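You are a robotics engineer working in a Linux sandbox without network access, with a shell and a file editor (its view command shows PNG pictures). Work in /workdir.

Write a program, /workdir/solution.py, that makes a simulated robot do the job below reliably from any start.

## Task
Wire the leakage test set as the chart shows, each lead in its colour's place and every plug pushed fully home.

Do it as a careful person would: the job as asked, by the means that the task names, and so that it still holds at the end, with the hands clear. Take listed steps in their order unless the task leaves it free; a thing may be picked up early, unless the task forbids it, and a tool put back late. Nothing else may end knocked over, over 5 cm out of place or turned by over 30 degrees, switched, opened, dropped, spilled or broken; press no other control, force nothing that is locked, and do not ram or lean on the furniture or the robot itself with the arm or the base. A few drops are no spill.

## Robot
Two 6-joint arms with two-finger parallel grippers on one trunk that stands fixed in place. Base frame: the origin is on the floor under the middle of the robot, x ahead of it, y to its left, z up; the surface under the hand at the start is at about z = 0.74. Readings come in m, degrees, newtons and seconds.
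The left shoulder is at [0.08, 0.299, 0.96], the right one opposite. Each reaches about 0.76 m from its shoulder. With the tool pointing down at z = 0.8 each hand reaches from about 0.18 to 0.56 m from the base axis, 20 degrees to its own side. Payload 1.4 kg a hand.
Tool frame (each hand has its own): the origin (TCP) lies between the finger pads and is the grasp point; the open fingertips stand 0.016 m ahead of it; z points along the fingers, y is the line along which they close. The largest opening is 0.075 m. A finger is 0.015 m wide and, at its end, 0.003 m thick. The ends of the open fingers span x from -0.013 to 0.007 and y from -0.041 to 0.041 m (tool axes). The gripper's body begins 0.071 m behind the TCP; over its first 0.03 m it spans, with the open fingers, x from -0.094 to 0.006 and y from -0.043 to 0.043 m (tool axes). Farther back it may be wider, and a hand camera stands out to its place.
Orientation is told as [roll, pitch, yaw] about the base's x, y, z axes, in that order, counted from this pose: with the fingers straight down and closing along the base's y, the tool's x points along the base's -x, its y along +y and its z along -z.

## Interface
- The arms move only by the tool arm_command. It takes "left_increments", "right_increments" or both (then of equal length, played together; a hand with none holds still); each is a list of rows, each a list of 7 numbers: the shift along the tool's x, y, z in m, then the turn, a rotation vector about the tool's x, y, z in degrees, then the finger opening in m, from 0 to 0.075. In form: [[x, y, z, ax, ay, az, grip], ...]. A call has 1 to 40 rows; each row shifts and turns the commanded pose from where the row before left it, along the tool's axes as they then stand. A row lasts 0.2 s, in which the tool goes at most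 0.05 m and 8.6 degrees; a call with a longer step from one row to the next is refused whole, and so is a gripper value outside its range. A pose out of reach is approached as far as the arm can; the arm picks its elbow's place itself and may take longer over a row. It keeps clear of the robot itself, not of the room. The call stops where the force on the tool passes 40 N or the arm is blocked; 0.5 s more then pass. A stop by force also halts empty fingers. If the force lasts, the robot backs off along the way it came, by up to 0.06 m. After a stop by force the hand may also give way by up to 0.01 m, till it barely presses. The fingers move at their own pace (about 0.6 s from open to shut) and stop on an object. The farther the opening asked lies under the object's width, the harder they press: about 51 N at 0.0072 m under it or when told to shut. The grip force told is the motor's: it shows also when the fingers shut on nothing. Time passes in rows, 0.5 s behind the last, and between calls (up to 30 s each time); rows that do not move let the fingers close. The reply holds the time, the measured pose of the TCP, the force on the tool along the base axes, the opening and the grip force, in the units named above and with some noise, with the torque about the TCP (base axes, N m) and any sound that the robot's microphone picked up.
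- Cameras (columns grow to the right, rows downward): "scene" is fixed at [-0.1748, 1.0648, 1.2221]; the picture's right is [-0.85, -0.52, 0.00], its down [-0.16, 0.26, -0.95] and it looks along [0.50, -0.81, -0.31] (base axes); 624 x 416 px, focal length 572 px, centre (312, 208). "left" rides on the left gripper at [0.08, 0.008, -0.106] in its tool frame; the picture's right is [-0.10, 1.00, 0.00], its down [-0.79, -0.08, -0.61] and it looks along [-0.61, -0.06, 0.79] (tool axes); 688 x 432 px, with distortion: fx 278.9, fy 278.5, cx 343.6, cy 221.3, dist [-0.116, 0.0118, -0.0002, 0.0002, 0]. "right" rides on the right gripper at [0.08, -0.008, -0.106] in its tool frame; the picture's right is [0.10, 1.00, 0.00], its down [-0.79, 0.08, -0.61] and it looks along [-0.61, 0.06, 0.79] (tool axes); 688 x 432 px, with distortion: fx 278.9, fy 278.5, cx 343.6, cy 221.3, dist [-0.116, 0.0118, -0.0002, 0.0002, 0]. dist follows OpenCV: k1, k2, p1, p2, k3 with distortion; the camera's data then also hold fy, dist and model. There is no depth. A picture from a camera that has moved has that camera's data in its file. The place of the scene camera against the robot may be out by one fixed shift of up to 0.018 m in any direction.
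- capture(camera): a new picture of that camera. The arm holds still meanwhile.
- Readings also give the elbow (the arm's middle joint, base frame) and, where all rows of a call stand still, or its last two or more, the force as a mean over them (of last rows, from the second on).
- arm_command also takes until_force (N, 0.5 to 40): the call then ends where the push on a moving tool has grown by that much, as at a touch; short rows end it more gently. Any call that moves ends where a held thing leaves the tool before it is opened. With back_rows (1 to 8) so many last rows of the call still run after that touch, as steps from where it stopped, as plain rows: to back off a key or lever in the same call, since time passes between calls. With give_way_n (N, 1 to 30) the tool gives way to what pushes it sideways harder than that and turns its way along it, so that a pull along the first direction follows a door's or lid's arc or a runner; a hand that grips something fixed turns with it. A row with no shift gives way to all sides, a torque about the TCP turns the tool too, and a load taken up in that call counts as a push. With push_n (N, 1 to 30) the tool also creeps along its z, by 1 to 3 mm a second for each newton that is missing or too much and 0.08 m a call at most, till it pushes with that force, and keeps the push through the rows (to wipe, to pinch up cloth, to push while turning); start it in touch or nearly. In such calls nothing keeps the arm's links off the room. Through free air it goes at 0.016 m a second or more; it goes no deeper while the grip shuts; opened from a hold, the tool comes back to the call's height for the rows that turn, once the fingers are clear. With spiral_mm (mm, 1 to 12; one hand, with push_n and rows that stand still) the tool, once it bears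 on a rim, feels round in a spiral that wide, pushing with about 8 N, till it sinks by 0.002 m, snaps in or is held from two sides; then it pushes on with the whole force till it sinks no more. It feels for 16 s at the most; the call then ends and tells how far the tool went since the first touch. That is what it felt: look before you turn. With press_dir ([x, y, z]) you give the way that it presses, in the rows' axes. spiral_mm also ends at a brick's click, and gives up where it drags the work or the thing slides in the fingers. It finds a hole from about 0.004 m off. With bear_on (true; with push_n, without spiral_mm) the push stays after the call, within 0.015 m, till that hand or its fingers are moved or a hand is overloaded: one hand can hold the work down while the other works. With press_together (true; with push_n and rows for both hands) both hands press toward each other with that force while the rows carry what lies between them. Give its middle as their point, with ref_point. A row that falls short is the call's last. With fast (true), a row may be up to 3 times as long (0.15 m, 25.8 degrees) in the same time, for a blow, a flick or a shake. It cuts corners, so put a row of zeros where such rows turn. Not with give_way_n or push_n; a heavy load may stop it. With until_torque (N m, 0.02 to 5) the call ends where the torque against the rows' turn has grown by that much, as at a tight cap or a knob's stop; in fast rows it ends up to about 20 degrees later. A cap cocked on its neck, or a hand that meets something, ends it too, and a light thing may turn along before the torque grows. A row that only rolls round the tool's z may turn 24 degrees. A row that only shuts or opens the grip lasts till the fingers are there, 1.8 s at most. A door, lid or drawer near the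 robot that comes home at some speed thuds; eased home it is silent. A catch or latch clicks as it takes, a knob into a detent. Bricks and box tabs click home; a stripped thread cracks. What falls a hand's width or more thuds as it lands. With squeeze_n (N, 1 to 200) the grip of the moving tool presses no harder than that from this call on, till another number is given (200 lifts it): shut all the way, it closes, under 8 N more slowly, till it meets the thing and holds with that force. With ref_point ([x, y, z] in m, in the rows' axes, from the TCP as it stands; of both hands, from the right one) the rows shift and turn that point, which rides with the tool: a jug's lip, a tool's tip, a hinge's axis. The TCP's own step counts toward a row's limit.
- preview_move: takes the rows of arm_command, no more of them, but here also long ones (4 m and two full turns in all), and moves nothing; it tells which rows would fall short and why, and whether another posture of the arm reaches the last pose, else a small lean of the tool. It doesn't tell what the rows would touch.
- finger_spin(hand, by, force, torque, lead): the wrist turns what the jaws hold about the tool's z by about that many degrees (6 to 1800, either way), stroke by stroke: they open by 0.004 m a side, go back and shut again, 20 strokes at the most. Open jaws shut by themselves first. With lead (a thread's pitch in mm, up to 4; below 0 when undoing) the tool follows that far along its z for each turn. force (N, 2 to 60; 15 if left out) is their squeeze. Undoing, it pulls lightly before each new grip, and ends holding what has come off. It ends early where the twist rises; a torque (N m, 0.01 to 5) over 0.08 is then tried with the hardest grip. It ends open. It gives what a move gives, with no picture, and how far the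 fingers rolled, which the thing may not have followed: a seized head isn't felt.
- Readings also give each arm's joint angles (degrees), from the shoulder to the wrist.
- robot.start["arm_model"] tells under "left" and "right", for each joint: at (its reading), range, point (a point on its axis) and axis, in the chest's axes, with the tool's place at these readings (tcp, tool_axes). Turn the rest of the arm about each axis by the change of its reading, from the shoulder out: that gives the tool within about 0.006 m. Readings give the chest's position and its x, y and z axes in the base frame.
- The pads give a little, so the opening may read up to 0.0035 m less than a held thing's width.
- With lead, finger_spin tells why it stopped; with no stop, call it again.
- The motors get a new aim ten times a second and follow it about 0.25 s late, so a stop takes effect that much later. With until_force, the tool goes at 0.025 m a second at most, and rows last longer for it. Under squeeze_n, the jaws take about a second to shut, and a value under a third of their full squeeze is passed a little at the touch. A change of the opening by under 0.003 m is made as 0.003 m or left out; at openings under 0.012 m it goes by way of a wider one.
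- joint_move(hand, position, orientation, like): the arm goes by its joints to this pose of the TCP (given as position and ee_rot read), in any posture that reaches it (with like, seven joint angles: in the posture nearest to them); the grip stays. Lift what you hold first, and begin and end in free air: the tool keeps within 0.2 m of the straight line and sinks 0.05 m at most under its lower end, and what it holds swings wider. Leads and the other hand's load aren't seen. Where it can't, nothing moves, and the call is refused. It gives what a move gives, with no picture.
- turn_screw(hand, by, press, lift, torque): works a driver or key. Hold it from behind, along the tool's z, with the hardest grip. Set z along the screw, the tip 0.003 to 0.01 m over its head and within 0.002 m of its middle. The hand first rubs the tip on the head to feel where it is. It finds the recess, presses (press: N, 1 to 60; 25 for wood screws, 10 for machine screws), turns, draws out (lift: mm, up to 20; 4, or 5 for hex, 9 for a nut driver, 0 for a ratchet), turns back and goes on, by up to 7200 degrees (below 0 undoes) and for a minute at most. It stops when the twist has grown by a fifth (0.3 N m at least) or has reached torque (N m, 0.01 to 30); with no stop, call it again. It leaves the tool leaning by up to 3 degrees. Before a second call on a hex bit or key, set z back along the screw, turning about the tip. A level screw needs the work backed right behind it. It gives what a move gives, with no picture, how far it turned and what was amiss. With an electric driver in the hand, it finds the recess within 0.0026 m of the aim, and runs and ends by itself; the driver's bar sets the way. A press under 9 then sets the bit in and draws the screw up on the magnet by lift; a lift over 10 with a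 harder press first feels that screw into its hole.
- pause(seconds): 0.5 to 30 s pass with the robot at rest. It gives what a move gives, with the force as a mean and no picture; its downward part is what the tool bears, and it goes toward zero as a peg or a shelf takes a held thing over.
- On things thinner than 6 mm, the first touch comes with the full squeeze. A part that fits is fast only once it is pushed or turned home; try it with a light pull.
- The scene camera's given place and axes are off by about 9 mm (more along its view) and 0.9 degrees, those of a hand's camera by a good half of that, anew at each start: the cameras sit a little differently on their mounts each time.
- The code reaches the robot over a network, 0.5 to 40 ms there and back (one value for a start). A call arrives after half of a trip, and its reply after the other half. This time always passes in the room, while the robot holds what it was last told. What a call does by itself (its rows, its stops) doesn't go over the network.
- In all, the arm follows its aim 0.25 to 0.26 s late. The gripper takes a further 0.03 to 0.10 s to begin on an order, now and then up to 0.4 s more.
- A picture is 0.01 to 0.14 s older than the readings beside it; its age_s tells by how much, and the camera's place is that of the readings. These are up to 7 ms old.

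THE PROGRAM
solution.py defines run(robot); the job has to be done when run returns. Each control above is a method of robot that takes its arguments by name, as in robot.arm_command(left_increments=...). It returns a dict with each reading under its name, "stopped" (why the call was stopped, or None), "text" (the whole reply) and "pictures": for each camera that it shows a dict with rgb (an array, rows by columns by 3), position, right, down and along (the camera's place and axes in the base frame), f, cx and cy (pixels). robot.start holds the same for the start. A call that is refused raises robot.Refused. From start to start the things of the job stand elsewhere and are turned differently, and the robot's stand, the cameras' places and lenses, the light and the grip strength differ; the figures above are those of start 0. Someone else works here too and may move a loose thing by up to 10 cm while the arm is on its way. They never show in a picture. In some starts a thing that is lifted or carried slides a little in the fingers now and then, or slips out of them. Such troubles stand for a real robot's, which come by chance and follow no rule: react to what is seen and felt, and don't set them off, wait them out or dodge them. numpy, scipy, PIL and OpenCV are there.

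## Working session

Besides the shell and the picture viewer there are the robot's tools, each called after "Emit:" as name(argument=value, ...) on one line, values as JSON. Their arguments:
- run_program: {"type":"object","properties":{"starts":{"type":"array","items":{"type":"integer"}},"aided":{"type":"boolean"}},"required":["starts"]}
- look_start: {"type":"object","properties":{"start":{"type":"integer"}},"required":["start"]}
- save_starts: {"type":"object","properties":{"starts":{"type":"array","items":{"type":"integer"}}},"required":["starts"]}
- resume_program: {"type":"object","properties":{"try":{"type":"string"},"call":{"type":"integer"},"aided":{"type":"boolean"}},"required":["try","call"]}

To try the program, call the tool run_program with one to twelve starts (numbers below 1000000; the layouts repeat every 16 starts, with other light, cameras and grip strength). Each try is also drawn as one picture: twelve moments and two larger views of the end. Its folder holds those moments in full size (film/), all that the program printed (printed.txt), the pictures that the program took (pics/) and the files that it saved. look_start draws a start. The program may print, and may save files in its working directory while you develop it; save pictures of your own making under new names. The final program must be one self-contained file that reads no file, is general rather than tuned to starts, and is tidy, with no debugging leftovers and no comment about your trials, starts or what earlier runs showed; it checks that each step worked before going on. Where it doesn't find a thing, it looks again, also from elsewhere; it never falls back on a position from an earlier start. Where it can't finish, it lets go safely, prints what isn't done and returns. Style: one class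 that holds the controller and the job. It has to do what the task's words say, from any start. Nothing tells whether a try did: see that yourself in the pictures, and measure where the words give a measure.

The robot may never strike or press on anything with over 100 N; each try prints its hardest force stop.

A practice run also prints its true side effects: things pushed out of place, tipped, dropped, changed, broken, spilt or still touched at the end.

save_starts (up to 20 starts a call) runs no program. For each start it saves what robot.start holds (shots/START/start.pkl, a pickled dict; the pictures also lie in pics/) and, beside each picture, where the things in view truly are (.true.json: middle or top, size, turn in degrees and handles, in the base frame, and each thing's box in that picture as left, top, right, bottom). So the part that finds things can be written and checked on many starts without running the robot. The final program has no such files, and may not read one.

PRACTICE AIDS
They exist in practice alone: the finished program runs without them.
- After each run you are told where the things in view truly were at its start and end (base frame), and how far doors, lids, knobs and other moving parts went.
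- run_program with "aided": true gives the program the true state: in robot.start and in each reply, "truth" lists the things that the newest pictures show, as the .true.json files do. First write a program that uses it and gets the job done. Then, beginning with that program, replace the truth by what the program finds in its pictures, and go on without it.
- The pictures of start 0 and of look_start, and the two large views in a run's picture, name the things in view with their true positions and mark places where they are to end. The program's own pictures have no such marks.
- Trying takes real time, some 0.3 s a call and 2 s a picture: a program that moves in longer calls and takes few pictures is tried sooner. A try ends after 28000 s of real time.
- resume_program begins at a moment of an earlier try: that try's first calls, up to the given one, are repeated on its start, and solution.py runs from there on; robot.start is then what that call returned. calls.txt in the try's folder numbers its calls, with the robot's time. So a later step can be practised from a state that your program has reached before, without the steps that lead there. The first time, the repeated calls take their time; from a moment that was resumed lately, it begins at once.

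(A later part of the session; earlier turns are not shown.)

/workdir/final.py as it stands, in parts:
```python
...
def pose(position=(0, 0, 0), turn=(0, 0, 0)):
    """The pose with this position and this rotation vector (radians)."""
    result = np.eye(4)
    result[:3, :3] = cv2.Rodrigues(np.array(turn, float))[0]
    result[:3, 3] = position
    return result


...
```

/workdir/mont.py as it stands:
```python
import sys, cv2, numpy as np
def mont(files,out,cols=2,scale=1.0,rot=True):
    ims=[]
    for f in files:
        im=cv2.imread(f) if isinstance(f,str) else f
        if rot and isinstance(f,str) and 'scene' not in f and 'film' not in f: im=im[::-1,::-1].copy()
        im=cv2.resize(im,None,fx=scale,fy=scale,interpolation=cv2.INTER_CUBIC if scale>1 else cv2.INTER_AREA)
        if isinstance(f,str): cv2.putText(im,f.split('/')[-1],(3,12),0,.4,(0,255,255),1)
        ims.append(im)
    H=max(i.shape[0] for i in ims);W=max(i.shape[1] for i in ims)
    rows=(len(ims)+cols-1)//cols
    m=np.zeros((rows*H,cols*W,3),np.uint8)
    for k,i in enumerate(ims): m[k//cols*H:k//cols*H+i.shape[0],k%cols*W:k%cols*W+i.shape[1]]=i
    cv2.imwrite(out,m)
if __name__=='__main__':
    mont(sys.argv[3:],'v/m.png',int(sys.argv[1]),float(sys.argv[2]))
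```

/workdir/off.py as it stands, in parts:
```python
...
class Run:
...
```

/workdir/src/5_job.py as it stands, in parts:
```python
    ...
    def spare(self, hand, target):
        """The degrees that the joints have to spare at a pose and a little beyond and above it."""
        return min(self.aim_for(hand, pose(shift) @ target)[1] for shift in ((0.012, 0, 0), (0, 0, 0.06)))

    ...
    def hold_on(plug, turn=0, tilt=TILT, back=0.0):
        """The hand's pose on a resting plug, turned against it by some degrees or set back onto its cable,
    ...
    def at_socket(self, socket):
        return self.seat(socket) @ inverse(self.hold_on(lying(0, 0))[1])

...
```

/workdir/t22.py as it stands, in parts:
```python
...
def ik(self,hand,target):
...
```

```bash
cd /workdir; cat t22.py | head -60; cat sm.py; cat lg.sh; cat pv.py; cat build.py chk.py
```

```text
from off import *
def ik(self,hand,target):
    posture = self.posture(hand, np.array([0.0, 25.0, 100.0, 40.0, 90.0, 0.0]))
    for _ in range(25):
        before, after = self.corrections(hand, posture)
        aim = inverse(before) @ target @ inverse(self.mount[hand] @ after @ self.fingertips[hand])
        miss = np.r_[aim[:3, 3] - posture.tool[:3, 3], twist(aim @ inverse(posture.tool))[3:]]
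        if np.abs(miss).max() < 2e-4: return posture.joints
        jacobian = np.c_[np.cross(posture.axes, posture.tool[:3, 3] - posture.points), posture.axes].T
        step = np.degrees(np.linalg.solve(jacobian.T @ jacobian + 1e-5 * np.eye(6), jacobian.T @ miss))
        posture = self.posture(hand, posture.joints + step * min(1, 25 / np.abs(step).max()))
    return np.zeros(6)
if __name__=='__main__':
  r=Run('020_start19'); w=r.w
  for k in (115,116,117,118,142,143,146,147):
    V=r.V[k]; h=V['pose']@V['tips']; print(k,V['hand'],mm(h[:3,3]),ik(w,V['hand'],h).round(0))
  p=pose((-.1182,.2067,.0123),(0,0,np.radians(63)))@pose(turn=(0,np.radians(10.3),0))
  g=w.hold_on(p)[0]; print(ik(w,'right',g).round(),w.spare('right',g)); g=w.hold_on(lying(-.1145,.2061,np.radians(67)))[0];print(ik(w,'right',g).round(),w.spare('right',g))
"""compact summary of runs: python3 sm.py PREFIX"""
import sys,glob,re,numpy as np
for d in sorted(glob.glob('/workdir/runs/'+sys.argv[1]+'*')):
    print('==',d.split('/')[-1]); out=''
    for l in open(d+'/printed.txt'):
        l=re.sub(r'\s+',' ',l).replace('[ ','[').strip(); w=l.split()
        if not w: continue
        err=re.search(r'err \[(.*?)\] (\S+) tilt (\S+)',l); e=[float(x) for x in err.group(1).split()] if err else None
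        q=re.search(r' q(\S+)',l); n=re.search(r' n(\d+) p(\d+)',l); h=re.search(r' h(\S+) p',l)
        if w[0] in('red','green','yellow','blue','black'): print(out) if out else 0; out='%s %s %s t%s/%s%s'%(w[0],w[1],w[2][0],w[3],w[4],'' if w[5]=='True' else ' VIA')
        elif w[0]=='hover': out+=' n%s p%s h%s q%.2f'%(n.group(1),n.group(2),h.group(1),float(q.group(1)))+(' ERR%s'%e if e and np.linalg.norm(e)>3 else '')+(' tilt'+err.group(3) if err and abs(float(err.group(3))-90)>2 else '')
        elif w[0]=='shut': g=float(re.search(r'gap(\S+)',l).group(1)); out+=' GAP%.0f'%g if abs(g-13.2)>1.2 else ''
        elif w[0]=='hidden': out+=' HID'+'/'.join(w[1:]) if float(w[1])>.08 or float(w[2])>.25 or float(w[3])<.45 else ''
        elif w[0]=='slide': out+=' SL%s/%s'%(w[1],w[2]) if abs(float(w[1]))>2 or float(w[2])>.15 else ''
        elif w[0]=='laid': out+=' laid'+re.search(r'\[.*?\]',l).group(0)
        elif w[0]=='[short]': out+=' SHORT'+w[1]
        elif w[0]=='near': last=e
        elif w[0]=='stand': last=None
        elif w[0]=='press':
            k=re.findall(r'(\d+)/\S+?:(\S+?)\(',l); out+=' |%s F%s/%d d%s%s'%(' '.join('%.0f'%x for x in last) if last else '',k[-1][0],len(k),k[-1][1],'' if w[-1]=='True' else ' NOSNAP'); last=None
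        elif w[0]=='out':
            s,o=max(eval(l[l.index('['):])); out+=' OUT%s:%.2f/%.1f'%(w[1],s,o*1e3) if s<.7 or o>.001 else ''
        elif w[0]=='[stop]': out+=' STOP%s(%s)'%(w[1],' '.join(w[8:])[-28:])
        elif w[0]=='found': 
            if e and np.linalg.norm(e)>6 and float(q.group(1))>.5: out+=' FALSE:%s p%s q%.2f'%(w[1],n.group(2),float(q.group(1)))
        elif w[0] in('first','flat','way','seen','lifted','in','[extra]'): 
            if w[0]=='[extra]' and 'snap' not in l: out+=' '+l[8:60]
        else: print(out) if out else 0; out=l[:200]
    print(out)
grep -v "^ *$" runs/$1*/printed.txt | grep -v "extra.*snap" | sed -e 's/np.float64//g' -e 's/  */ /g' -e 's/\[ /[/g' | cut -c1-${2:-200}
"""python3 pv.py RUN COLS SCALE k...  -> montage of the k-th snaps"""
import sys,glob,cv2,numpy as np
from mont import mont
def files(run): return [f for f in sorted(glob.glob(sorted(glob.glob(f'/workdir/runs/{run}*'))[0]+'/pics/*.png'),key=lambda f:int(f.split('/')[-1].split('_')[0])) if not f.split('/')[-1].startswith('000') and 'scene' not in f]
if __name__=='__main__':
    F=files(sys.argv[1]); ims=[]
    for k in sys.argv[4:]:
        im=cv2.imread(F[int(k)])[::-1,::-1]
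        im=np.ascontiguousarray((255*(im/255.)**.8).astype(np.uint8)); cv2.putText(im,'p'+k,(3,22),0,.7,(0,255,255),2); ims.append(im)
    mont(ims,'v/m.png',int(sys.argv[2]),float(sys.argv[3]))
"""build the single file"""
import glob,re,sys
src=''.join(open(f).read().rstrip('\n')+'\n\n' for f in sorted(glob.glob('/workdir/src/*.py')))
L=[l for l in src.split('\n') if not (l.endswith('# dev') or l.strip().startswith(('self.note(','print("   ')))]
s=re.sub(r'\n\n\n+(    )',r'\n\n\1','\n'.join(L)).rstrip('\n')
s+='\n\n\ndef run(robot):\n    LeakageSetWiring(robot).do_job()\n'
open(sys.argv[1],'w').write(s); compile(s,'x','exec')
for i,l in enumerate(s.split('\n')):
    if len(l)>120: print(i+1,len(l),l.strip()[:70])
"""undefined names / attributes check"""
import ast,builtins,sys
from devlib import source
s=open(sys.argv[1]).read() if len(sys.argv)>1 else source(); G={}; exec(s,G); C=G['LeakageSetWiring']; T=ast.parse(s)
sets={n.attr for n in ast.walk(T) if isinstance(n,ast.Attribute) and isinstance(n.ctx,ast.Store)}
uses={n.attr for n in ast.walk(T) if isinstance(n,ast.Attribute) and isinstance(n.value,ast.Name) and n.value.id=='self'}
print('missing attrs',[a for a in uses if not hasattr(C,a) and a not in sets],'unused methods',[m for m in C.__dict__ if not m.startswith('_') and m not in uses])
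names={n.id for n in ast.walk(T) if isinstance(n,ast.Name) and isinstance(n.ctx,ast.Load)}
print('unused globals',[g for g in G if g not in names and not g.startswith('_')])
for f in ast.walk(T):
    if isinstance(f,ast.ClassDef):
        for m in f.body:
            if isinstance(m,ast.FunctionDef):
                loc={n.id for n in ast.walk(m) if isinstance(n,ast.Name) and isinstance(n.ctx,ast.Store)}|{a.arg for a in ast.walk(m) if isinstance(a,ast.arg)}|{n.name for n in ast.walk(m) if isinstance(n,(ast.FunctionDef,ast.ExceptHandler))}
                ld={n.id for n in ast.walk(m) if isinstance(n,ast.Name) and isinstance(n.ctx,ast.Load)}
                bad=[n for n in ld if n not in loc and n not in G and not hasattr(builtins,n)]; un=[n for n in loc-ld if n not in('_','self',m.name)]
                if bad or un: print(m.name,'undefined',bad,'unused',un)
print('long lines',sum(len(l)>125 for l in s.split('\n')),'total',s.count('\n'))
```

```bash
cd /workdir; export OMP_NUM_THREADS=1; python3 - <<'E'
import pickle,numpy as np
np.set_printoptions(suppress=True,precision=1,linewidth=170)
R=pickle.load(open('runs/022_start35/reach.pkl','rb'))
for r in R:
    if 'every row' not in r[2]: print(np.round(r[0],0), np.round(r[1][:3,3]*1000), r[2][:200].replace('\n',' '))
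print(min(r[0][2] for r in R))
E
bash lg.sh 021_start35 170 | grep -n "short" | head -12;  grep -n "out of" runs/021_start35/trace.txt | head -30
```

```text
16.188492498159366
189: [short] 515 (row 22: the arm can't take that pose from this posture; short by 0.032 m and 4.0 degrees)
190: [short] 516 (row 1: the arm can't take that pose from this posture; short by 0.017 m and 2.0 degrees)
194: [short] 521 far as the arm can: row 1 (row 1: the arm is stretched; short by 0.004 m and 5.0 degrees)
195: [short] 522 far as the arm can: row 1 (row 1: the arm is stretched; short by 0.005 m and 3.0 degrees)
196: [short] 523 far as the arm can: row 1 (row 1: the arm is stretched; short by 0.013 m and 5.0 degrees)
197: [short] 525 far as the arm can: row 1 (row 1: the arm is stretched; short by 0.003 m and 1.0 degrees)
198: [short] 526 far as the arm can: row 1 (row 1: the arm is stretched; short by 0.004 m and 2.0 degrees)
199: [short] 527 far as the arm can: row 1 (row 1: the arm is stretched; short by 0.011 m and 5.0 degrees)
200: [short] 529 far as the arm can: row 1 (row 1: the arm is stretched; short by 0.003 m and 1.0 degrees)
201: [short] 530 far as the arm can: row 1 (row 1: the arm is stretched; short by 0.005 m and 3.0 degrees)
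202: [short] 531 far as the arm can: row 1 (row 1: the arm is stretched; short by 0.012 m and 4.0 degrees)
203: [short] 533 far as the arm can: row 1 (row 1: the arm is stretched; short by 0.004 m and 1.0 degrees)
495:515 831.1 r follow<move<travel<close_look 24 [-84.3 145.  105.3] [ 1  2 -2] g23.8 out of reach
496:516 831.8 r follow<move<travel<close_look 3 [-82.6 147.5 105.5] [ 0 -1  1] g23.8 out of reach
501:521 835.5 r follow<move<pick<advance 7 [-122.7  192.3   54.4] [-1 -3  2] g0.0 out of reach
502:522 836.2 r follow<move<pick<advance 4 [-123.3  191.7   54. ] [-2 -2  0] g0.0 out of reach
503:523 837.0 r follow<move<settle<pick 2 [-123.8  191.    53.5] [-1 -2  1] g0.0 out of reach
505:525 838.8 r follow<move<pick<advance 9 [-125.1  189.9   52.4] [1 1 0] g24.1 out of reach
506:526 839.5 r follow<move<pick<advance 5 [-126.1  189.6   51.3] [0 0 0] g24.1 out of reach
507:527 840.2 r follow<move<settle<pick 2 [-126.   189.3   51. ] [-1 -2  1] g24.1 out of reach
509:529 842.1 r follow<move<pick<advance 9 [-126.8  186.9   47. ] [ 0  2 -1] g19.0 out of reach
510:530 842.8 r follow<move<pick<advance 4 [-127.4  187.4   49.5] [ 0 -1  1] g19.0 out of reach
511:531 843.5 r follow<move<settle<pick 2 [-127.7  186.8   49. ] [0 0 1] g19.0 out of reach
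513:533 845.4 r follow<move<pick<advance 8 [-130.2  184.3   43.8] [ 1  1 -2] g24.1 out of reach
514:534 846.1 r follow<move<pick<advance 5 [-130.1  184.    44.3] [ 1  2 -1] g24.1 out of reach
515:535 846.8 r follow<move<settle<pick 2 [-130.2  183.9   44. ] [ 1  1 -1] g24.1 out of reach
517:537 848.4 r follow<move<pick<advance 8 [-130.6  183.8   43.5] [0 0 0] g24.1 out of reach
518:538 849.2 r follow<move<pick<advance 5 [-131.2  183.    41.9] [ 1  1 -1] g24.1 out of reach
519:539 849.9 r follow<move<settle<pick 2 [-131.3  183.    41.8] [ 0  1 -1] g24.1 out of reach
521:541 852.1 r follow<move<shift<let_go 7 [-135.4  182.    68.9] [3 3 0] g24.1 out of reach
522:542 852.8 r follow<move<shift<let_go 4 [-136.8  181.2   73.4] [ 0  1 -1] g24.1 out of reach
523:543 853.5 r follow<park<use<overview 19 [-138.2  180.2   83.5] [1 2 0] g24.1 out of reach
530:550 871.4 r follow<move<travel<close_look 24 [-84.3 146.9 110.6] [-2 -2  0] g24.1 out of reach
531:551 872.1 r follow<move<travel<close_look 3 [-84.6 146.9 107.7] [0 0 0] g24.1 out of reach
536:556 875.8 r follow<move<pick<advance 7 [-121.7  195.    56.6] [-1 -1  0] g0.0 out of reach
537:557 876.5 r follow<move<pick<advance 4 [-121.7  195.1   56.7] [ 0 -2  1] g0.0 out of reach
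538:558 877.2 r follow<move<settle<pick 2 [-121.7  195.1   56.7] [-2 -2  0] g0.0 out of reach
539:559 878.0 r follow<move<pick<advance 6 [-122.7  193.8   53.4] [0 2 0] g0.0 out of reach
540:560 878.7 r follow<move<settle<pick 2 [-123.2  192.5   52.8] [ 1  1 -1] g0.0 out of reach
542:562 880.6 r follow<move<pick<advance 9 [-123.1  192.7   53.2] [-2 -3  1] g24.1 out of reach
543:563 881.3 r follow<move<pick<advance 5 [-124.3  191.1   51.2] [0 1 0] g24.1 out of reach
544:564 882.1 r follow<move<settle<pick 2 [-124.7  190.9   51.6] [-2 -2  2] g24.1 out of reach
```

```bash
cd /workdir; export OMP_NUM_THREADS=1; bash lg.sh 021_start35 170 | sed -n 178,196p; sed -n 490,506p runs/021_start35/trace.txt; cat off.py | head -40; ls runs/021_start35 | head -50
```

```text
 slide 1.0 -0.32
 hidden 0.00 0.00 0.90
 slide 1.0 -0.27
 near blue n491 p131 [-50.7 -28.1 43.4] h0 p0.0 q0.000 gap12.9 err [0.8 -0.1 -0.6] 0 tilt 91
 slide 1.0 -0.23
 near blue n495 p132 [-37. -29.7 39.9] h0 p0.0 q0.000 gap12.9 err [0.5 0.3 -1.1] 0 tilt 91
 press 0/0/0:1.6(-2,-0,0) 4/0/0:5.1(-6,-1,-1) 7/0/0:10.8(-2,2,-1) 10/0/0:13.4(-12,-2,1) 12/0/0:13.9(-11,2,1) 14/0/0:14.7(-15,-1,-0) 16/0/0:18.6(-18,-1,-0) 18/0/0:19.2(-22
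 out 5 [[0.9605, -0.0001], [0.9605, -0.0], [0.6184, 0.0025], [0.5658, 0.0063]]
 in blue n508 p133 [-16. -29.5 40. ] h0 p0.0 q0.000 gap23.8 err [0.5 0.5 -0. ] 0 tilt 90
 found blue n513 p135 [-115.5 206. 7.1] h68 p-0.5 q0.940 gap75.1 err [1.6 -0.1 -2. ] 4 tilt 80
blue 9 right 0 28 True
 [short] 515 (row 22: the arm can't take that pose from this posture; short by 0.032 m and 4.0 degrees)
 [short] 516 (row 1: the arm can't take that pose from this posture; short by 0.017 m and 2.0 degrees)
 flat blue n519 p137 [-116.5 210.3 7. ] h63 p-0.2 q0.762 gap23.8 err [1.3 3.9 -2. ] -1 tilt 80
 hover blue n519 p137 [-118.5 203.7 14.6] h64 p-12.2 q0.974 gap23.8 err [-0.9 -2.8 3.8] -0 tilt 80
 way [0.05 0.06 0.1 0.21 0.09 0.14 0.26 0.09 0.46 0.06 0.12 0.07 0.19 0.09 0.18]
 [short] 521 far as the arm can: row 1 (row 1: the arm is stretched; short by 0.004 m and 5.0 degrees)
 [short] 522 far as the arm can: row 1 (row 1: the arm is stretched; short by 0.005 m and 3.0 degrees)
 [short] 523 far as the arm can: row 1 (row 1: the arm is stretched; short by 0.013 m and 5.0 degrees)
510 818.9 l follow<move<travel<overview 11 [-207.5  173.7  152.2] [-2  0 -1] g75.1 
   look 76 0.5
512 820.6 l follow<move<travel<overview 6 [-137.7  245.2  150.6] [-2  1  0] g75.1 
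   look 114 2.2
514 825.8 l follow<park<use<advance 9 [-263.8  442.7  238.1] [ 1  1 -1] g75.1 
515 831.1 r follow<move<travel<close_look 24 [-84.3 145.  105.3] [ 1  2 -2] g23.8 out of reach
516 831.8 r follow<move<travel<close_look 3 [-82.6 147.5 105.5] [ 0 -1  1] g23.8 out of reach
   look 68 1.7
518 833.3 r follow<move<close_look<pick 5 [-122.   193.2   53.6] [-4 -5 -1] g23.8 
   look 50 1.6
520 834.8 r set_grip<pick<advance<plug_in 2 [-122.8  192.5   52.4] [1 2 0] g0.0 
521 835.5 r follow<move<pick<advance 7 [-122.7  192.3   54.4] [-1 -3  2] g0.0 out of reach
522 836.2 r follow<move<pick<advance 4 [-123.3  191.7   54. ] [-2 -2  0] g0.0 out of reach
523 837.0 r follow<move<settle<pick 2 [-123.8  191.    53.5] [-1 -2  1] g0.0 out of reach
524 838.1 r set_grip<pick<advance<plug_in 2 [-124.9  189.5   50.9] [1 1 0] g24.1 
525 838.8 r follow<move<pick<advance 9 [-125.1  189.9   52.4] [1 1 0] g24.1 out of reach
526 839.5 r follow<move<pick<advance 5 [-126.1  189.6   51.3] [0 0 0] g24.1 out of reach
"""offline access to a run's views"""
import pickle,glob,sys,time,numpy as np,cv2
from devlib import *
from mont import mont
from pv import files
exec(source())
class Run:
    def __init__(s,run):
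        s.dir=sorted(glob.glob(f'/workdir/runs/{run}*'))[0]; s.V=pickle.load(open(s.dir+'/views.pkl','rb')); s.F=files(run)[-len(s.V):]
        s.w=w=LeakageSetWiring.__new__(LeakageSetWiring); w.__dict__.update(pickle.load(open(s.dir+'/end.pkl','rb')))
        s.o=np.array([min((.49,.54),key=lambda x:abs(x-w.errors[0])),min((-.072,-.022,.028,.078,.128,.178),key=lambda y:abs(y-w.errors[1])),.74])
    def view(s,k):
        d=s.V[k]; rgb=cv2.imread(s.F[k])[...,::-1]; s.w.plugged=d['plugged']
        v=SimpleNamespace(hand=d['hand'],lens=dict(d['lens'],rgb=rgb),pose=d['pose'].copy(),gap=d['gap'],maps={},rgb=cv2.GaussianBlur(rgb.astype(np.float32),(0,0),.6))
        s.w.clear_mask(v); return v
    def truth(s,k,colour):
        return [pose(np.array(t['centre'])-s.o,(0,0,np.radians(t['yaw']+90)))@pose(turn=(0,np.radians(90-t['tilt']),0))@pose((-.0085,0,0)) for t in (s.V[k]['truth'] or []) if t['name']==colour+' banana plug']
    def centres(s,k,colour):
        return [np.array(t['centre'])-s.o for t in (s.V[k]['truth'] or []) if t['name']==colour+' banana plug']
    def crop(s,v,plugs,at,size=(110,100),z=4,text='',img=None):
        im=np.asarray(v.lens['rgb'])[...,::-1] if img is None else img
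        im=cv2.resize((255*(im/255.)**.7).astype(np.uint8),None,fx=z,fy=z,interpolation=cv2.INTER_CUBIC)
        for p,c in zip(plugs,((255,0,255),(0,255,255),(255,255,0))):
            for u in s.w.pixels(v,apply(p,s.w.plug_outline(apply(inverse(p),v.pose[:3,3]))[0])): cv2.circle(im,tuple(np.round((u+.5)*z-.5).astype(int)),1,c,-1)
        u=s.w.pixels(v,at)*z; cr=cv2.getRectSubPix(im,(size[0]*z,size[1]*z),tuple(map(float,u)))[::-1,::-1].copy()
        cv2.putText(cr,text,(2,14),0,.5,(0,255,255),1); return cr
calls.txt
end.pkl
film
film.png
pics
printed.txt
solution.py
state137.pkl
state181.pkl
state208.pkl
state246.pkl
state301.pkl
state337.pkl
state394.pkl
state432.pkl
state469.pkl
state508.pkl
state542.pkl
state579.pkl
state58.pkl
state619.pkl
state656.pkl
state696.pkl
state743.pkl
state77.pkl
state781.pkl
state818.pkl
state858.pkl
state895.pkl
state935.pkl
state95.pkl
state972.pkl
trace.txt
views.pkl
```

```bash
cd /workdir; export OMP_NUM_THREADS=1; cat > t24.py <<'E'
from t22 import *
r=Run('021_start35'); w=r.w
print(w.arm['right']['range'],w.errors[:4])
for k in (136,137):
    V=r.V[k]; h=V['pose']@V['tips']; print(k,V['hand'],mm(h[:3,3]),ik(w,V['hand'],h).round(0))
for pitch in (0,5,10,12.2):
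  p=pose((-.1185,.2037,.0146),(0,0,np.radians(64)))@pose(turn=(0,np.radians(pitch),0))
  g=w.hold_on(p)[0]; print(pitch,mm(g[:3,3]),ik(w,'right',g).round(),w.spare('right',g),ik(w,'right',pose((0,0,.045))@g).round())
p=pose((-.1155,.206,.0071),(0,0,np.radians(68)))
for t in (18,28,38):
  g=w.hold_on(p,0,t)[0]; print(t,ik(w,'right',g).round(),w.spare('right',g),ik(w,'left',g).round(),w.spare('left',g))
print(w.spare('left',w.at_socket(9)),w.spare('right',w.at_socket(9)))
E
python3 t24.py; tail -n 30 runs/022_start35/printed.txt | cut -c1-900
```

```text
[[-148.0, 173.0], [-88.0, 118.0], [0.0, 0.0], [2.0, 175.0], [-88.0, 88.0], [2.0, 178.0], [-118.0, 118.0]] [ 0.5372 -0.0241  0.7395 -0.0102]
136 right [-83.6 146.1 106.7] [ 47.  69.  23.  60.  83. -21.]
137 right [-124.6  193.1   53.5] [ 53.  71.  32.  48.  84. -19.]
0 [-124.2  192.    12.1] [ 54.  70.  44.  36.  87. -14.] 13.092750326893835 [ 54.  68.  38.  44.  87. -14.]
5 [-124.3  191.9   13.2] [0. 0. 0. 0. 0. 0.] -90.0 [0. 0. 0. 0. 0. 0.]
10 [-124.3  191.8   14.4] [0. 0. 0. 0. 0. 0.] -90.0 [0. 0. 0. 0. 0. 0.]
12.2 [-124.3  191.8   14.9] [0. 0. 0. 0. 0. 0.] -90.0 [0. 0. 0. 0. 0. 0.]
18 [0. 0. 0. 0. 0. 0.] -90.0 [ 21.  39. 104.  36. 110.  90.] 28.202269596992423
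28 [ 53.  73.  40.  38.  85. -18.] 8.481178094930335 [ 26.  40. 103.  38. 120.  95.] 23.03546800427796
38 [ 52.  61.  67.  12.  82. -18.] 41.04683913547976 [ 30.  43. 101.  41. 129. 101.] 16.99855070436206
-90.0 65.44777059488463
{'stopped': 'None', 'text': 'every row is in reach', 'every row is in reach': '', 'truth': "[{'name': 'blue test lead', 'centre': [0.308, 0.147, 0.743], 'corners': [[0.242, 0.161, 0.742], [0.256, 0.105, 0.742], [0.395, 0.14, 0.747], [0.389, 0.184, 0.747]], 'top_z': 0.747}, {'name': 'blue ban", 'pictures': '{}'}
None [53.5 73.2 31.1 47.8 85.6 -8.1] [53.5944 72.9181 31.879  47.524  85.6018 -8.3213] clock: 18.2
left_position: [0.2797, 0.4198, 0.9896]
left_ee_rot: [0.5, -0.1, 0.1]
left_ft_force: [0.0, 1.0, -0.5]
left_wrist_torque: [0.05, 0.05, 0.02]
left_finger_gap: 0.0751
left_grasp_force: 0.1
left_joint angles: [-24.3, 3.5, 0.0, 98.8, 77.4, 90.4, -24.2]
left_elbow: [0.093, 0.315, 1.2231]
right
None [53.1 59.3 62.1 21.5 84.1 -8.1] [53.0917 59.0227 63.0141 20.3813 83.92   -7.8369] clock: 20.2
left_position: [0.2797, 0.4198, 0.9896]
left_ee_rot: [0.5, -0.1, 0.1]
left_ft_force: [-0.7, -0.3, -1.0]
left_wrist_torque: [0.03, -0.03, 0.02]
left_finger_gap: 0.0751
left_grasp_force: 0.2
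left_joint angles: [-24.3, 3.5, 0.0, 98.8, 77.5, 90.4, -24.2]
left_elbow: [0.093, 0.315, 1.2231]
ri
{'at': [27.87, 10.28, 0.0, 91.34, 78.26, 89.71, 27.68], 'range': [[-148.0, 173.0], [-88.0, 118.0], [0.0, 0.0], [2.0, 175.0], [-88.0, 88.0], [2.0, 178.0], [-118.0, 118.0]], 'point': [[0.06, -0.3, -0.0409], [0.0777, -0.2906, 0.0], [0.0777, -0.2906, 0.0], [0.1193, -0.2686, 0.2598], [0.3422, -0.1508, 0.2692], [0.3772, -0.1323, 0.1953], [0.3423, -0.1505, 0.1599]], 'axis': [[0.0, 0.0, 1.0], [-0.4674, 0.8841, 0.0], [0.0, 0.0, 0.0], [-0.4674, 0.8841, 0.0], [-0.4674, 0.8841, 0.0], [-0.884, -0.4674, -0.0022], [-0.0005, 0.0055, -1.0]], 'slides': [False, False, False, False, False, False, False], 'tcp': [0.2982, -0.15, 0.0289], 'tool_axes': [[-1.0, -0.0033, 0.0005], [-0.0033, 1.0, 0.0056], [-0.0005, 0.0055, -1.0]]}
```

```bash
cd /workdir; export OMP_NUM_THREADS=1; python3 sm.py 021_start28; python3 sm.py 021_start46; grep -n -A3 -B8 "^77 " runs/021_start28/trace.txt; echo; grep -n -A3 -B8 "^477 " runs/021_start46/trace.txt; echo;  grep -n -A3 -B8 "^267 " runs/021_start46/trace.txt
```

```text
== 021_start28
green None l t0/28 VIA n60 p27 h27 q1.00 STOP77(ool passed its limit at 40 N) laid[-119.9 10. 7. ]
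black 0 l t0/28 n86 p32 h-8 q0.81 |0 1 -0 F18/10 d17.3
black 4 l t0/28 n126 p41 h-46 q0.75 SL0.5/0.24 |0 1 -0 F16/7 d18.8
red 1 l t0/28 n174 p53 h2 q1.00 |-0 0 0 F18/8 d17.7
red 2 l t0/28 n208 p62 h-70 q1.00 |-0 1 -0 F18/8 d17.6
green 7 l t0/28 n250 p73 h27 q1.00 |-0 1 0 F16/7 d19.3
green 6 r t0/28 n284 p82 h55 q1.00 |0 0 -1 F18/8 d18.9
yellow 3 l t0/28 n332 p93 h-6 q1.00 |-2 1 0 F16/7 d16.5
yellow 8 r t0/28 n367 p102 h-61 q1.00 |0 1 -1 F12/5 d2.1 NOSNAP |0 0 -1 F18/8 d19.5
blue 5 l t0/28 n445 p119 h1 q1.00 |-0 1 -0 F16/7 d18.9
blue 9 l t0/28 VIA n481 p130 h55 q1.00 ERR[-1.5, -0.4, 3.3] tilt87 STOP494(nged by as much as was asked) laid[-118.3 -200. 7. ]
blue 9 r t15/28 n505 p136 h-61 q1.00 tilt86 |1 1 1 F18/10 d20.4 OUT4:0.42/1.8
['black', 'red', 'green', 'yellow', 'blue']
real 1630 87 226
faulty []
== 021_start46
blue None l t0/28 VIA n62 p27 h1 q1.00 laid[-119.2 210. 7. ]
green None l t0/28 VIA n82 p32 h8 q1.00 laid[-119.2 10. 7. ]
black 0 l t0/28 n101 p37 h-0 q0.88 |2 1 -1 F16/7 d19.4
black 4 l t0/28 n133 p46 h-63 q0.81 |1 1 -0 F18/8 d20.1
red 1 l t0/28 n173 p57 h14 q1.00 |-1 1 0 F18/8 d18.3
red 2 l t0/28 n208 p66 h-40 q0.99 |0 1 0 F18/9 d18.1
yellow None l t0/28 VIA n254 p77 h-82 q1.00 laid[-167.5 -170. 7. ] SHORT266 267 {'heard': 'thud'}
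yellow None r t0/28 VIA n275 p82 h-47 q1.00 SHORT288 laid[-197.1 -40. 7. ]
yellow None l t0/28 VIA n298 p87 h-78 q1.00 laid[-117.4 -170. 7. ]
green 7 r t0/28 n318 p92 h-8 q1.00 |1 -0 -1 F18/8 d18.6
green 6 r t0/28 n361 p102 h31 q0.96 |0 -0 -0 F12/5 d2.0 NOSNAP |1 0 0 F12/5 d1.4 NOSNAP |0 0 -0 F12/5 d1.4 NOSNAP |0 -0 -0 F16/7 d18.6
yellow 3 r t-15/0 VIA n459 p124 h150 q0.89 ERR[1.8, 2.2, 1.7] STOP468(nged by as much as was asked) STOP477(ool passed its limit at 40 N) laid[-157.4 10. 7. ]
yellow 3 l t0/28 n487 p130 h56 q0.59 GAP18 laid[-160.3 13.2 11.5]
yellow 3 r t0/28/CABLE VIA n510 p137 h58 q0.48 GAP0
yellow 3 l t-15/28 n530 p141 h58 q0.56 |-4 0 4 F12/5 d-3.3 NOSNAP SL-3.5/-0.28 SL-3.3/-0.42 SL-3.5/-0.43 |1 0 -0 F16/7 d19.5
yellow 8 r t30/28 n587 p154 h-100 q1.00 SL3.5/-0.50 SL3.7/-0.25 SL3.7/-0.34 SL4.0/-0.24 |-3 0 2 F16/7 d15.1
blue 5 l t0/28 n623 p164 h5 q0.99 |2 1 -1 F18/8 d21.5
blue 9 l t0/28 VIA n669 p176 h46 q0.89 SL-3.0/-0.95 laid[-138.2 -190. 7. ] SHORT685
blue 9 r t15/28 n694 p182 h-87 q1.00 |0 1 0 F12/5 d1.5 NOSNAP |1 1 1 F19/14 d18.6
['black', 'red', 'green', 'yellow', 'blue']
real 2434 125 255
faulty []
51-69 109.3 l follow<move<settle<slide_to 2 [-128.5    6.9    7.8] [ 3 -1  1] g12.6 
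52-70 110.2 l follow<move<settle<slide_to 2 [-129.5    6.9    7.6] [ 3 -1  6] g12.6 
53-71 111.1 l follow<move<settle<slide_to 2 [-129.9    7.1    7.1] [1 0 8] g12.6 
54-72 112.0 l follow<move<settle<slide_to 2 [-130.1    7.4    7.1] [ 2 -1  7] g12.6 
55-73 112.9 l follow<move<settle<slide_to 2 [-130.9    7.5    6.9] [ 2 -2  8] g12.6 
56-74 113.9 l follow<move<settle<slide_to 2 [-131.5    7.6    6.7] [1 0 8] g12.6 
57-75 114.8 l follow<move<settle<slide_to 2 [-132.     8.     6.5] [ 2 -1  9] g12.6 
58-76 115.7 l follow<move<settle<slide_to 2 [-132.2    8.4    6.3] [ 0  1 10] g12.6 
59:77 116.6 l set_grip<let_go<slide_to<clear_away 2 [-135.6   10.7    4.2] [-1  0  3] g23.8 stopped in r
60-78 118.5 l follow<move<shift<let_go 7 [-146.1   10.7   62.7] [0 0 0] g23.8 
61-79 123.3 l follow<move<travel<overview 7 [-169.5   59.7  150.6] [-2  1  0] g74.9 
62-   look 187 0.5

451-469 767.6 r follow<move<travel<lay_down 19 [-201.6   -2.7   15.8] [ 0 -1  2] g12.9 
452-470 770.1 r follow<move<travel<slide_to 7 [-174.8    4.2    8.6] [-3 -2  4] g12.9 
453-471 771.0 r follow<move<settle<slide_to 2 [-173.8    3.8    8.1] [-4 -1  6] g12.9 
454-472 772.0 r follow<move<settle<slide_to 2 [-173.2    3.8    7.7] [ 0  1 10] g12.9 
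455-473 772.9 r follow<move<settle<slide_to 2 [-172.6    3.8    7.6] [-5 -1 10] g12.9 
456-474 773.8 r follow<move<settle<slide_to 2 [-172.3    3.7    7.2] [-2  0 13] g12.9 
457-475 774.7 r follow<move<settle<slide_to 2 [-171.8    3.8    6.9] [-4  0 14] g12.9 
458-476 775.7 r follow<move<settle<slide_to 2 [-171.3    3.8    6.6] [-3  0 17] g12.9 
459:477 776.4 r set_grip<let_go<slide_to<lay_down 2 [-170.3    3.4    5.5] [-3 -1  0] g23.9 stopped in r
460-478 778.4 r follow<move<shift<let_go 7 [-176.8    3.4   60.9] [ 0  1 -1] g23.9 
461-479 780.5 r follow<move<travel<overview 8 [-225.9 -102.9  153. ] [1 1 0] g74.9 
462-   look 75 0.5

241-259 451.6 l follow<move<pick<clear_away 5 [-128.9 -121.7    7.1] [-1  2  0] g23.9 
242-260 452.5 l follow<move<settle<pick 2 [-128.9 -121.8    4.9] [-1  1  0] g23.9 
243-261 453.6 l set_grip<pick<clear_away<make_room 2 [-128.4 -121.8    4.4] [ 2 -2  1] g12.9 
244-   look 85 0.9
245-263 457.5 l follow<move<travel<slide_to 12 [-178.  -164.8    5.4] [-2  4  1] g12.9 
246-264 463.3 l set_grip<let_go<slide_to<clear_away 2 [-178.2 -165.4    4.9] [-2  4  0] g24.3 
247-265 465.2 l follow<move<shift<let_go 7 [-187.1 -165.6   62.9] [ 2 -3  0] g23.9 
248-266 466.1 l follow<park<use<overview 19 [-186.3 -164.2  122.3] [0 2 0] g24.3 out of reach
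249:267 470.2 l follow<park<use<overview 17 [-267.4  441.5  238.2] [0 0 1] g23.9 
250-268 472.7 r follow<move<travel<overview 10 [-213.7 -171.2  152.1] [-2  0  0] g74.9 
251-   look 173 0.3
252-270 474.5 r follow<move<travel<overview 6 [-143.5 -102.2  147.8] [-2 -2 -1] g74.9 
```

```bash
cd /workdir; export OMP_NUM_THREADS=1; bash lg.sh 021_start46 150 | grep -n -B3 -A22 "yellow None l 0 28" | head -70; python3 pv.py 021_start46 3 0.8 74 75 77 78 79 80
```

```text
(no output)
```

View /workdir/v/m.png

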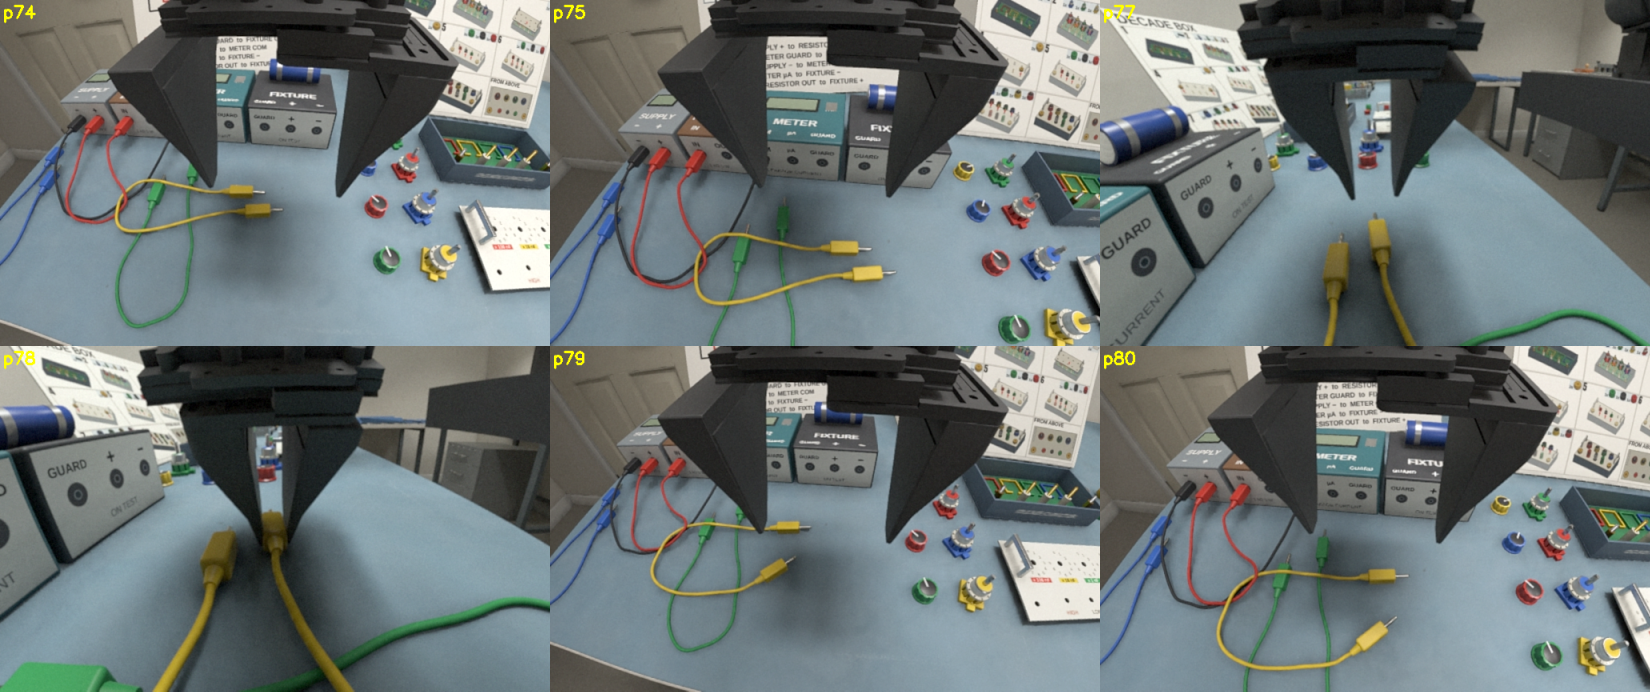

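```bash
cd /workdir; grep -n -E "^ *26[5-8]" runs/021_start46/calls.txt | cut -c1-400; grep -l thud runs/*/printed.txt; grep -h thud runs/*/printed.txt | head -20
```

```text
265:265 465.2 s arm_command
266:266 466.1 s arm_command
267:267 470.2 s arm_command
268:268 472.7 s arm_command
runs/009_start1/printed.txt
runs/014_start1/printed.txt
runs/015_start1/printed.txt
runs/015_start7/printed.txt
runs/021_start46/printed.txt
   [extra] 443 {'heard': 'thud'}
   [extra] 356 {'heard': 'thud'}
   [extra] 397 {'heard': 'thud'}
   [extra] 544 {'heard': 'thud'}
   [extra] 267 {'heard': 'thud'}
```

```bash
cd /workdir; for x in 009_start1:443 014_start1:356 015_start1:397 015_start7:544; do r=${x%:*}; n=${x#*:}; echo == $r; grep -B3 -A2 "^$n " runs/$r/trace.txt 2>/dev/null | cut -c1-140; done; python3 - <<'E'
import pickle,numpy as np
V=pickle.load(open('/workdir/runs/021_start46/views.pkl','rb'))
for k in (75,78,79,80):
    print(k,V[k]['n'])
    for t in V[k]['truth']:
        if 'yellow' in t['name'] or 'green' in t['name']: print('  ',t['name'],t['centre'],t.get('yaw'),t.get('top_z'))
E
```

```text
== 009_start1
== 014_start1
353 516.2 l move<settle<lay_down<advance 2 [-121.5 -207.1    6.5] [0 0 0] g12.9 
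354 517.5 l set_grip<let_go<lay_down<advance 2 [-121.5 -208.     6.4] [1 0 0] g24.0 
355 519.6 l move<shift<let_go<lay_down 7 [-129.3 -207.9   65. ] [ 2 -2  0] g24.0 
356 523.5 l park<use<overview<locate 16 [-271.8  299.3  236.1] [1 0 0] g24.0 
357 525.0 r set_grip<overview<locate<advance 2 [-268.7 -550.9  236.3] [1 0 0] g75.0 
358 528.2 r move<travel<overview<locate 12 [-194. -243.  150.] [-2  0  0] g75.0 
== 015_start1
394 637.5 l move<settle<lay_down<advance 2 [-122.7 -209.9    5.5] [0 0 4] g12.9 
395 638.7 l set_grip<let_go<lay_down<advance 2 [-122.8 -210.     5.5] [0 1 2] g24.0 
396 640.6 l move<shift<let_go<lay_down 7 [-131.  -209.8   60.8] [ 0 -1  0] g24.0 
397 644.4 l park<use<overview<locate 16 [-271.3  299.7  241.2] [-1 -1 -1] g24.0 
398 647.3 r move<travel<overview<locate 12 [-200.4 -245.2  149.3] [-1 -2  0] g75.0 
400 649.1 r move<travel<overview<locate 6 [-128.8 -173.7  150.9] [-3 -1  0] g75.0 
== 015_start7
541 859.3 l move<settle<lay_down<advance 2 [-115.5 -211.9    5.1] [-2  2 18] g13.0 
542 860.4 l set_grip<let_go<lay_down<advance 2 [-112.5 -210.     1.1] [-8  1 14] g23.9 
543 862.4 l move<shift<let_go<lay_down 7 [-111.4 -216.    50.4] [1 0 0] g23.9 
544 867.9 l park<use<overview<locate 25 [-211.3  287.5  237.4] [-3 -2 -1] g23.9 
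545 871.0 r move<travel<overview<locate 11 [-201.  -243.9  151.9] [-2  0  0] g74.5 
547 872.8 r move<travel<overview<locate 6 [-126.7 -175.1  151.2] [-2 -1  0] g74.5 
75 249
   green test lead [0.339, -0.049, 0.743] None 0.747
   green banana plug [0.432, -0.011, 0.747] -86.0 None
   green banana plug [0.477, -0.049, 0.747] -81.0 None
   yellow test lead [0.406, -0.034, 0.749] None 0.756
   yellow banana plug [0.439, -0.136, 0.747] -175.0 None
   yellow banana plug [0.413, -0.163, 0.747] -171.0 None
78 262
   green test lead [0.339, -0.049, 0.743] None 0.747
   green banana plug [0.432, -0.011, 0.747] -86.0 None
   green banana plug [0.477, -0.049, 0.747] -81.0 None
   yellow test lead [0.406, -0.034, 0.749] None 0.756
   yellow banana plug [0.439, -0.136, 0.747] -175.0 None
   yellow banana plug [0.413, -0.163, 0.747] -172.0 None
79 269
   green test lead [0.339, -0.049, 0.743] None 0.747
   green banana plug [0.432, -0.011, 0.747] -87.0 None
   green banana plug [0.477, -0.049, 0.747] -81.0 None
   yellow test lead [0.378, -0.025, 0.75] None 0.756
   yellow banana plug [0.439, -0.139, 0.747] -172.0 None
   yellow banana plug [0.376, -0.132, 0.747] -136.0 None
   green pointer knob [0.36, -0.31, 0.749] -75.0 None
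80 271
   green test lead [0.339, -0.049, 0.743] None 0.747
   green banana plug [0.432, -0.011, 0.747] -87.0 None
   green banana plug [0.477, -0.049, 0.747] -81.0 None
   yellow test lead [0.378, -0.025, 0.75] None 0.756
   yellow banana plug [0.439, -0.139, 0.747] -172.0 None
   yellow banana plug [0.376, -0.132, 0.747] -136.0 None
```

```bash
cd /workdir; python3 - <<'E'
import pickle,numpy as np,glob
for r,n in (('014_start1',356),('015_start1',397),('015_start7',544)):
    V=pickle.load(open(f'/workdir/runs/{r}/views.pkl','rb'))
    ks=[k for k,v in enumerate(V) if v['n']<n][-1:]+[k for k,v in enumerate(V) if v['n']>n][:1]
    print('==',r,ks)
    for k in ks:
        print(k,V[k]['n'])
        for t in V[k]['truth']:
            if 'blue' in t['name'] and 'knob' not in t['name']: print('  ',t['name'],t['centre'],t.get('yaw'),t.get('top_z'))
E
for r in 014_start1 015_start1 015_start7; do grep -B3 -A3 thud runs/$r/printed.txt | cut -c1-160; done
grep -h -B1 "l .*park<use" runs/02[01]*/trace.txt | grep -A1 -E "let_go.*\[ *-[0-9.]+ +-(1[5-9]|2)[0-9][0-9.]" | head -40
```

```text
== 014_start1 [90, 91]
90 350
   blue test lead [0.395, 0.162, 0.775] None 0.796
   blue banana plug [0.532, 0.098, 0.78] -90.0 None
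   blue banana plug [0.455, 0.282, 0.784] 127.0 None
91 359
   blue test lead [0.427, 0.088, 0.769] None 0.781
   blue banana plug [0.532, 0.098, 0.78] -90.0 None
   blue banana plug [0.439, -0.035, 0.75] 53.0 None
== 015_start1 [102, 103]
102 390
   blue test lead [0.388, 0.168, 0.772] None 0.79
   blue banana plug [0.532, 0.098, 0.78] -90.0 None
   blue banana plug [0.444, 0.279, 0.784] 112.0 None
103 399
   blue test lead [0.415, 0.105, 0.777] None 0.812
   blue banana plug [0.532, 0.098, 0.78] -90.0 None
   blue banana plug [0.412, 0.005, 0.756] 164.0 None
== 015_start7 [144, 145]
144 531
   blue test lead [0.402, 0.222, 0.794] None 0.823
   blue banana plug [0.482, 0.098, 0.78] -90.0 None
   blue banana plug [0.411, 0.356, 0.795] -130.0 None
145 546
   blue test lead [0.402, 0.087, 0.783] None 0.814
   blue banana plug [0.482, 0.098, 0.78] -90.0 None
   blue banana plug [0.368, -0.009, 0.76] 90.0 None
 lifted blue n350 p90 [-91.5 149.7  43.3] h37 p-0.4 q0.000 gap12.9 err [ 0.3  0.9 -0.8] -180 tilt 90
   slide [ 0.  -0.8  0.8] [ 0.  -0.7 -1. ] 0.79
   hidden 0.0
   [extra] 356 {'heard': 'thud'}
 found blue n361 p92 [-112.7   17.     7. ] h175 p-0.0 q0.333 gap75.0 err [-113.2   47.8  -33. ] 175 tilt 90
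 found blue n366 p94 [-107.4 -158.5    7. ] h-40 p0.1 q0.753 gap75.0 err [ 0.1 -1.1 -2.9] 177 tilt 90
 found blue n366 p94 [-87.1 -11.4   7. ] h100 p-0.0 q0.321 gap75.0 err [-80.6  26.9 -33. ] 100 tilt 90
 lifted blue n390 p102 [-104.2  148.    46.5] h22 p-0.9 q0.000 gap12.9 err [-0.3  0.2  2.4] -0 tilt 89
   slide [ 0.1 -0.2 -0.2] [-0.7  1.3 -0.9] 0.64
   hidden 0.0
   [extra] 397 {'heard': 'thud'}
 found blue n401 p104 [-131.1 -115.     7. ] h-37 p0.6 q0.842 gap75.0 err [ 3.7  2.9 -8.9] -21 tilt 109
blue 9 right 0 28 True
 flat blue n405 p106 [-128.7 -120.7    7.1] h-45 p0.5 q0.597 gap24.0 err [ 5.3 -3.6 -8.8] -29 tilt 109
 lifted blue n531 p144 [-72.8 224.8  61.6] h140 p3.5 q0.000 gap13.0 err [-0.3  2.2  7.1] 0 tilt 63
   slide [-0.   0.3 -2.1] [ 0.1  7.4 -0.8] 0.89
   hidden 0.0
   [extra] 544 {'heard': 'thud'}
 found blue n548 p146 [-130.3 -135.7   18.1] h-0 p9.6 q0.346 gap74.5 err [ 0.1  1.2 -0.5] -0 tilt 106
 found blue n552 p148 [-151.6 -122.4    8. ] h-133 p19.4 q0.476 gap74.5 err [-35.1   8.8  -9.2] -43 tilt 106
blue 9 left 30 28 True
473 766.5 l follow<move<shift<let_go 7 [-176.2 -165.9   49.1] [ 2 -3  0] g24.0 
474 771.0 l follow<park<use<overview 20 [-216.4  445.7  236.6] [-1  0 -1] g24.0 
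--
549 835.5 l follow<move<shift<let_go 7 [-135.4 -196.6   57.9] [ 0  0 -1] g23.7 
550 839.7 l follow<park<use<overview 18 [-219.3  343.2  238.4] [-2 -2 -2] g23.7 
--
546 888.4 l follow<move<shift<let_go 7 [-29.3 -27.5  95.3] [ 1 -2 -1] g24.0 
547 892.1 l follow<park<use<look_at 16 [-269.   435.9  240.7] [-1 -1 -2] g24.0 
--
579 966.5 l follow<move<shift<let_go 7 [-153.3 -172.2   54.9] [0 1 0] g23.7 
580 967.6 l follow<park<use<overview 20 [-155.5 -168.7  108.4] [ 1 -1 -3] g23.7 out of reach
--
662 967.7 l follow<move<shift<let_go 7 [-160.3 -183.9   59.3] [ 2 -3  0] g23.7 
663 968.8 l follow<park<use<overview 21 [-159.6 -183.2  130.8] [0 1 0] g23.7 out of reach
--
523 820.2 l follow<move<shift<let_go 7 [-159.4 -167.    53.7] [-1  2 -1] g23.9 
524 821.5 l follow<park<use<overview 20 [-159.6 -159.4  140.1] [ 2 -4  0] g23.9 out of reach
--
487 789.3 l follow<move<shift<let_go 7 [-131.8 -197.8   61.2] [ 0 -1 -3] g23.8 
488 793.2 l follow<park<use<overview 17 [-268.9  284.8  243.3] [-1  0  0] g23.8 
--
631 1077.5 l follow<move<shift<let_go 7 [-130.8 -198.1   57.8] [ 0  1 -1] g23.8 
632 1082.0 l follow<park<use<overview 20 [-267.7  395.4  242.2] [-2 -1 -1] g23.8 
--
496 800.6 l follow<move<shift<let_go 7 [-155.7 -179.    66.5] [ 0  0 -2] g23.8 
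497 804.6 l follow<park<use<overview 17 [-215.3  344.4  239.6] [-1  0  0] g23.8 
--
480 830.4 l follow<move<shift<let_go 7 [-140.9 -193.7   64.2] [ 1 -1 -1] g24.1 
481 834.7 l follow<park<use<overview 19 [-220.5  391.5  237.7] [1 0 1] g24.1 
--
470 800.4 l follow<move<shift<let_go 7 [-133.7 -160.9   63.2] [-3  3  0] g23.8 
471 801.5 l follow<park<use<overview 19 [-135.1 -156.4  123.1] [-1  3  1] g23.8 out of reach
--
577 991.4 l follow<move<shift<let_go 7 [-29.2 -26.6  98.5] [ 0  0 -1] g23.8 
578 995.2 l follow<park<use<look_at 16 [-268.7  434.   239.2] [ 0 -1 -1] g23.8 
--
610 1069.5 l follow<move<shift<let_go 7 [-161.7 -183.    56.6] [ 4 -6  0] g24.0 
611 1070.5 l follow<park<use<overview 20 [-162.9 -183.3   92.6] [0 2 1] g24.0 out of reach
--
265 465.2 l follow<move<shift<let_go 7 [-187.1 -165.6   62.9] [ 2 -3  0] g23.9 
```

```bash
cd /workdir; python3 - <<'E'
import re,glob
for d in sorted(glob.glob('runs/01[789]*')+glob.glob('runs/02[01]*')):
    L=open(d+'/printed.txt').read().split('\n')
    for i,l in enumerate(L):
        w=l.split()
        if w and w[0]=='slide' and len(w)==3 and float(w[2])>0.12:
            ctx=[x for x in L[max(0,i-1):i+2] if x.strip().startswith(('near','lifted'))]
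            print(d[5:],w[1:],' | '.join(re.sub(r'\s+',' ',re.sub(r'\[.*?\] h.*gap','',c,1)) for c in ctx))
E
```

```text
018_start16 ['0.6', '0.16']  lifted green n273 p81 12.9 err [-4.4 0.7 2.4] -21 tilt 90
018_start34 ['1.1', '0.17']  near blue n598 p151 12.9 err [ 0.2 0.4 -1.9] 2 tilt 95 |  near blue n601 p152 12.9 err [ 0.4 0.3 -2.3] 3 tilt 95
020_start26 ['-1.0', '0.17']  lifted blue n541 p141 12.9 err [ 0.3 -0.7 2.2] 1 tilt 88
021_start22 ['-1.5', '0.15']  near red n247 p77 13.1 err [ 1.2 1.6 -0.1] 1 tilt 90 |  near red n250 p78 13.1 err [ 0.6 1.4 -2. ] 1 tilt 90
021_start22 ['1.0', '0.38']  near red n250 p78 13.1 err [ 0.6 1.4 -2. ] 1 tilt 90
021_start22 ['-2.8', '0.38'] 
021_start22 ['-2.3', '0.17']  near red n300 p93 12.9 err [-0.3 0.9 0.3] -0 tilt 93 |  near red n303 p94 12.9 err [ 0. 1.3 -2.2] -0 tilt 93
021_start22 ['-3.0', '0.32']  near red n303 p94 12.9 err [ 0. 1.3 -2.2] -0 tilt 93
021_start22 ['-1.8', '0.19']  near red n333 p103 12.8 err [-0.8 1.7 -0.4] -0 tilt 91 |  near red n336 p104 12.8 err [-1. 1.3 -0.5] 0 tilt 91
021_start22 ['0.5', '0.26']  near blue n574 p163 12.8 err [-0.5 0.9 0.1] 0 tilt 89 |  near blue n579 p164 12.8 err [-1. 0.9 1.6] 0 tilt 89
021_start28 ['0.5', '0.24']  near black n138 p44 12.9 err [ 0.1 0.6 -0.4] -1 tilt 90 |  near black n148 p45 12.9 err [ 0.1 0.5 -0.2] 0 tilt 90
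021_start30 ['4.0', '0.94'] 
021_start35 ['-0.3', '0.21']  near black n114 p42 12.9 err [0.7 0.7 0.3] 0 tilt 90 |  near black n119 p43 12.9 err [0.3 0.9 0. ] -0 tilt 89
021_start35 ['-0.0', '0.14']  near black n119 p43 12.9 err [0.3 0.9 0. ] -0 tilt 89 |  near black n122 p44 12.9 err [0.7 0.6 0.1] -0 tilt 89<stdin>:8: DeprecationWarning: 'count' is passed as positional argument
```

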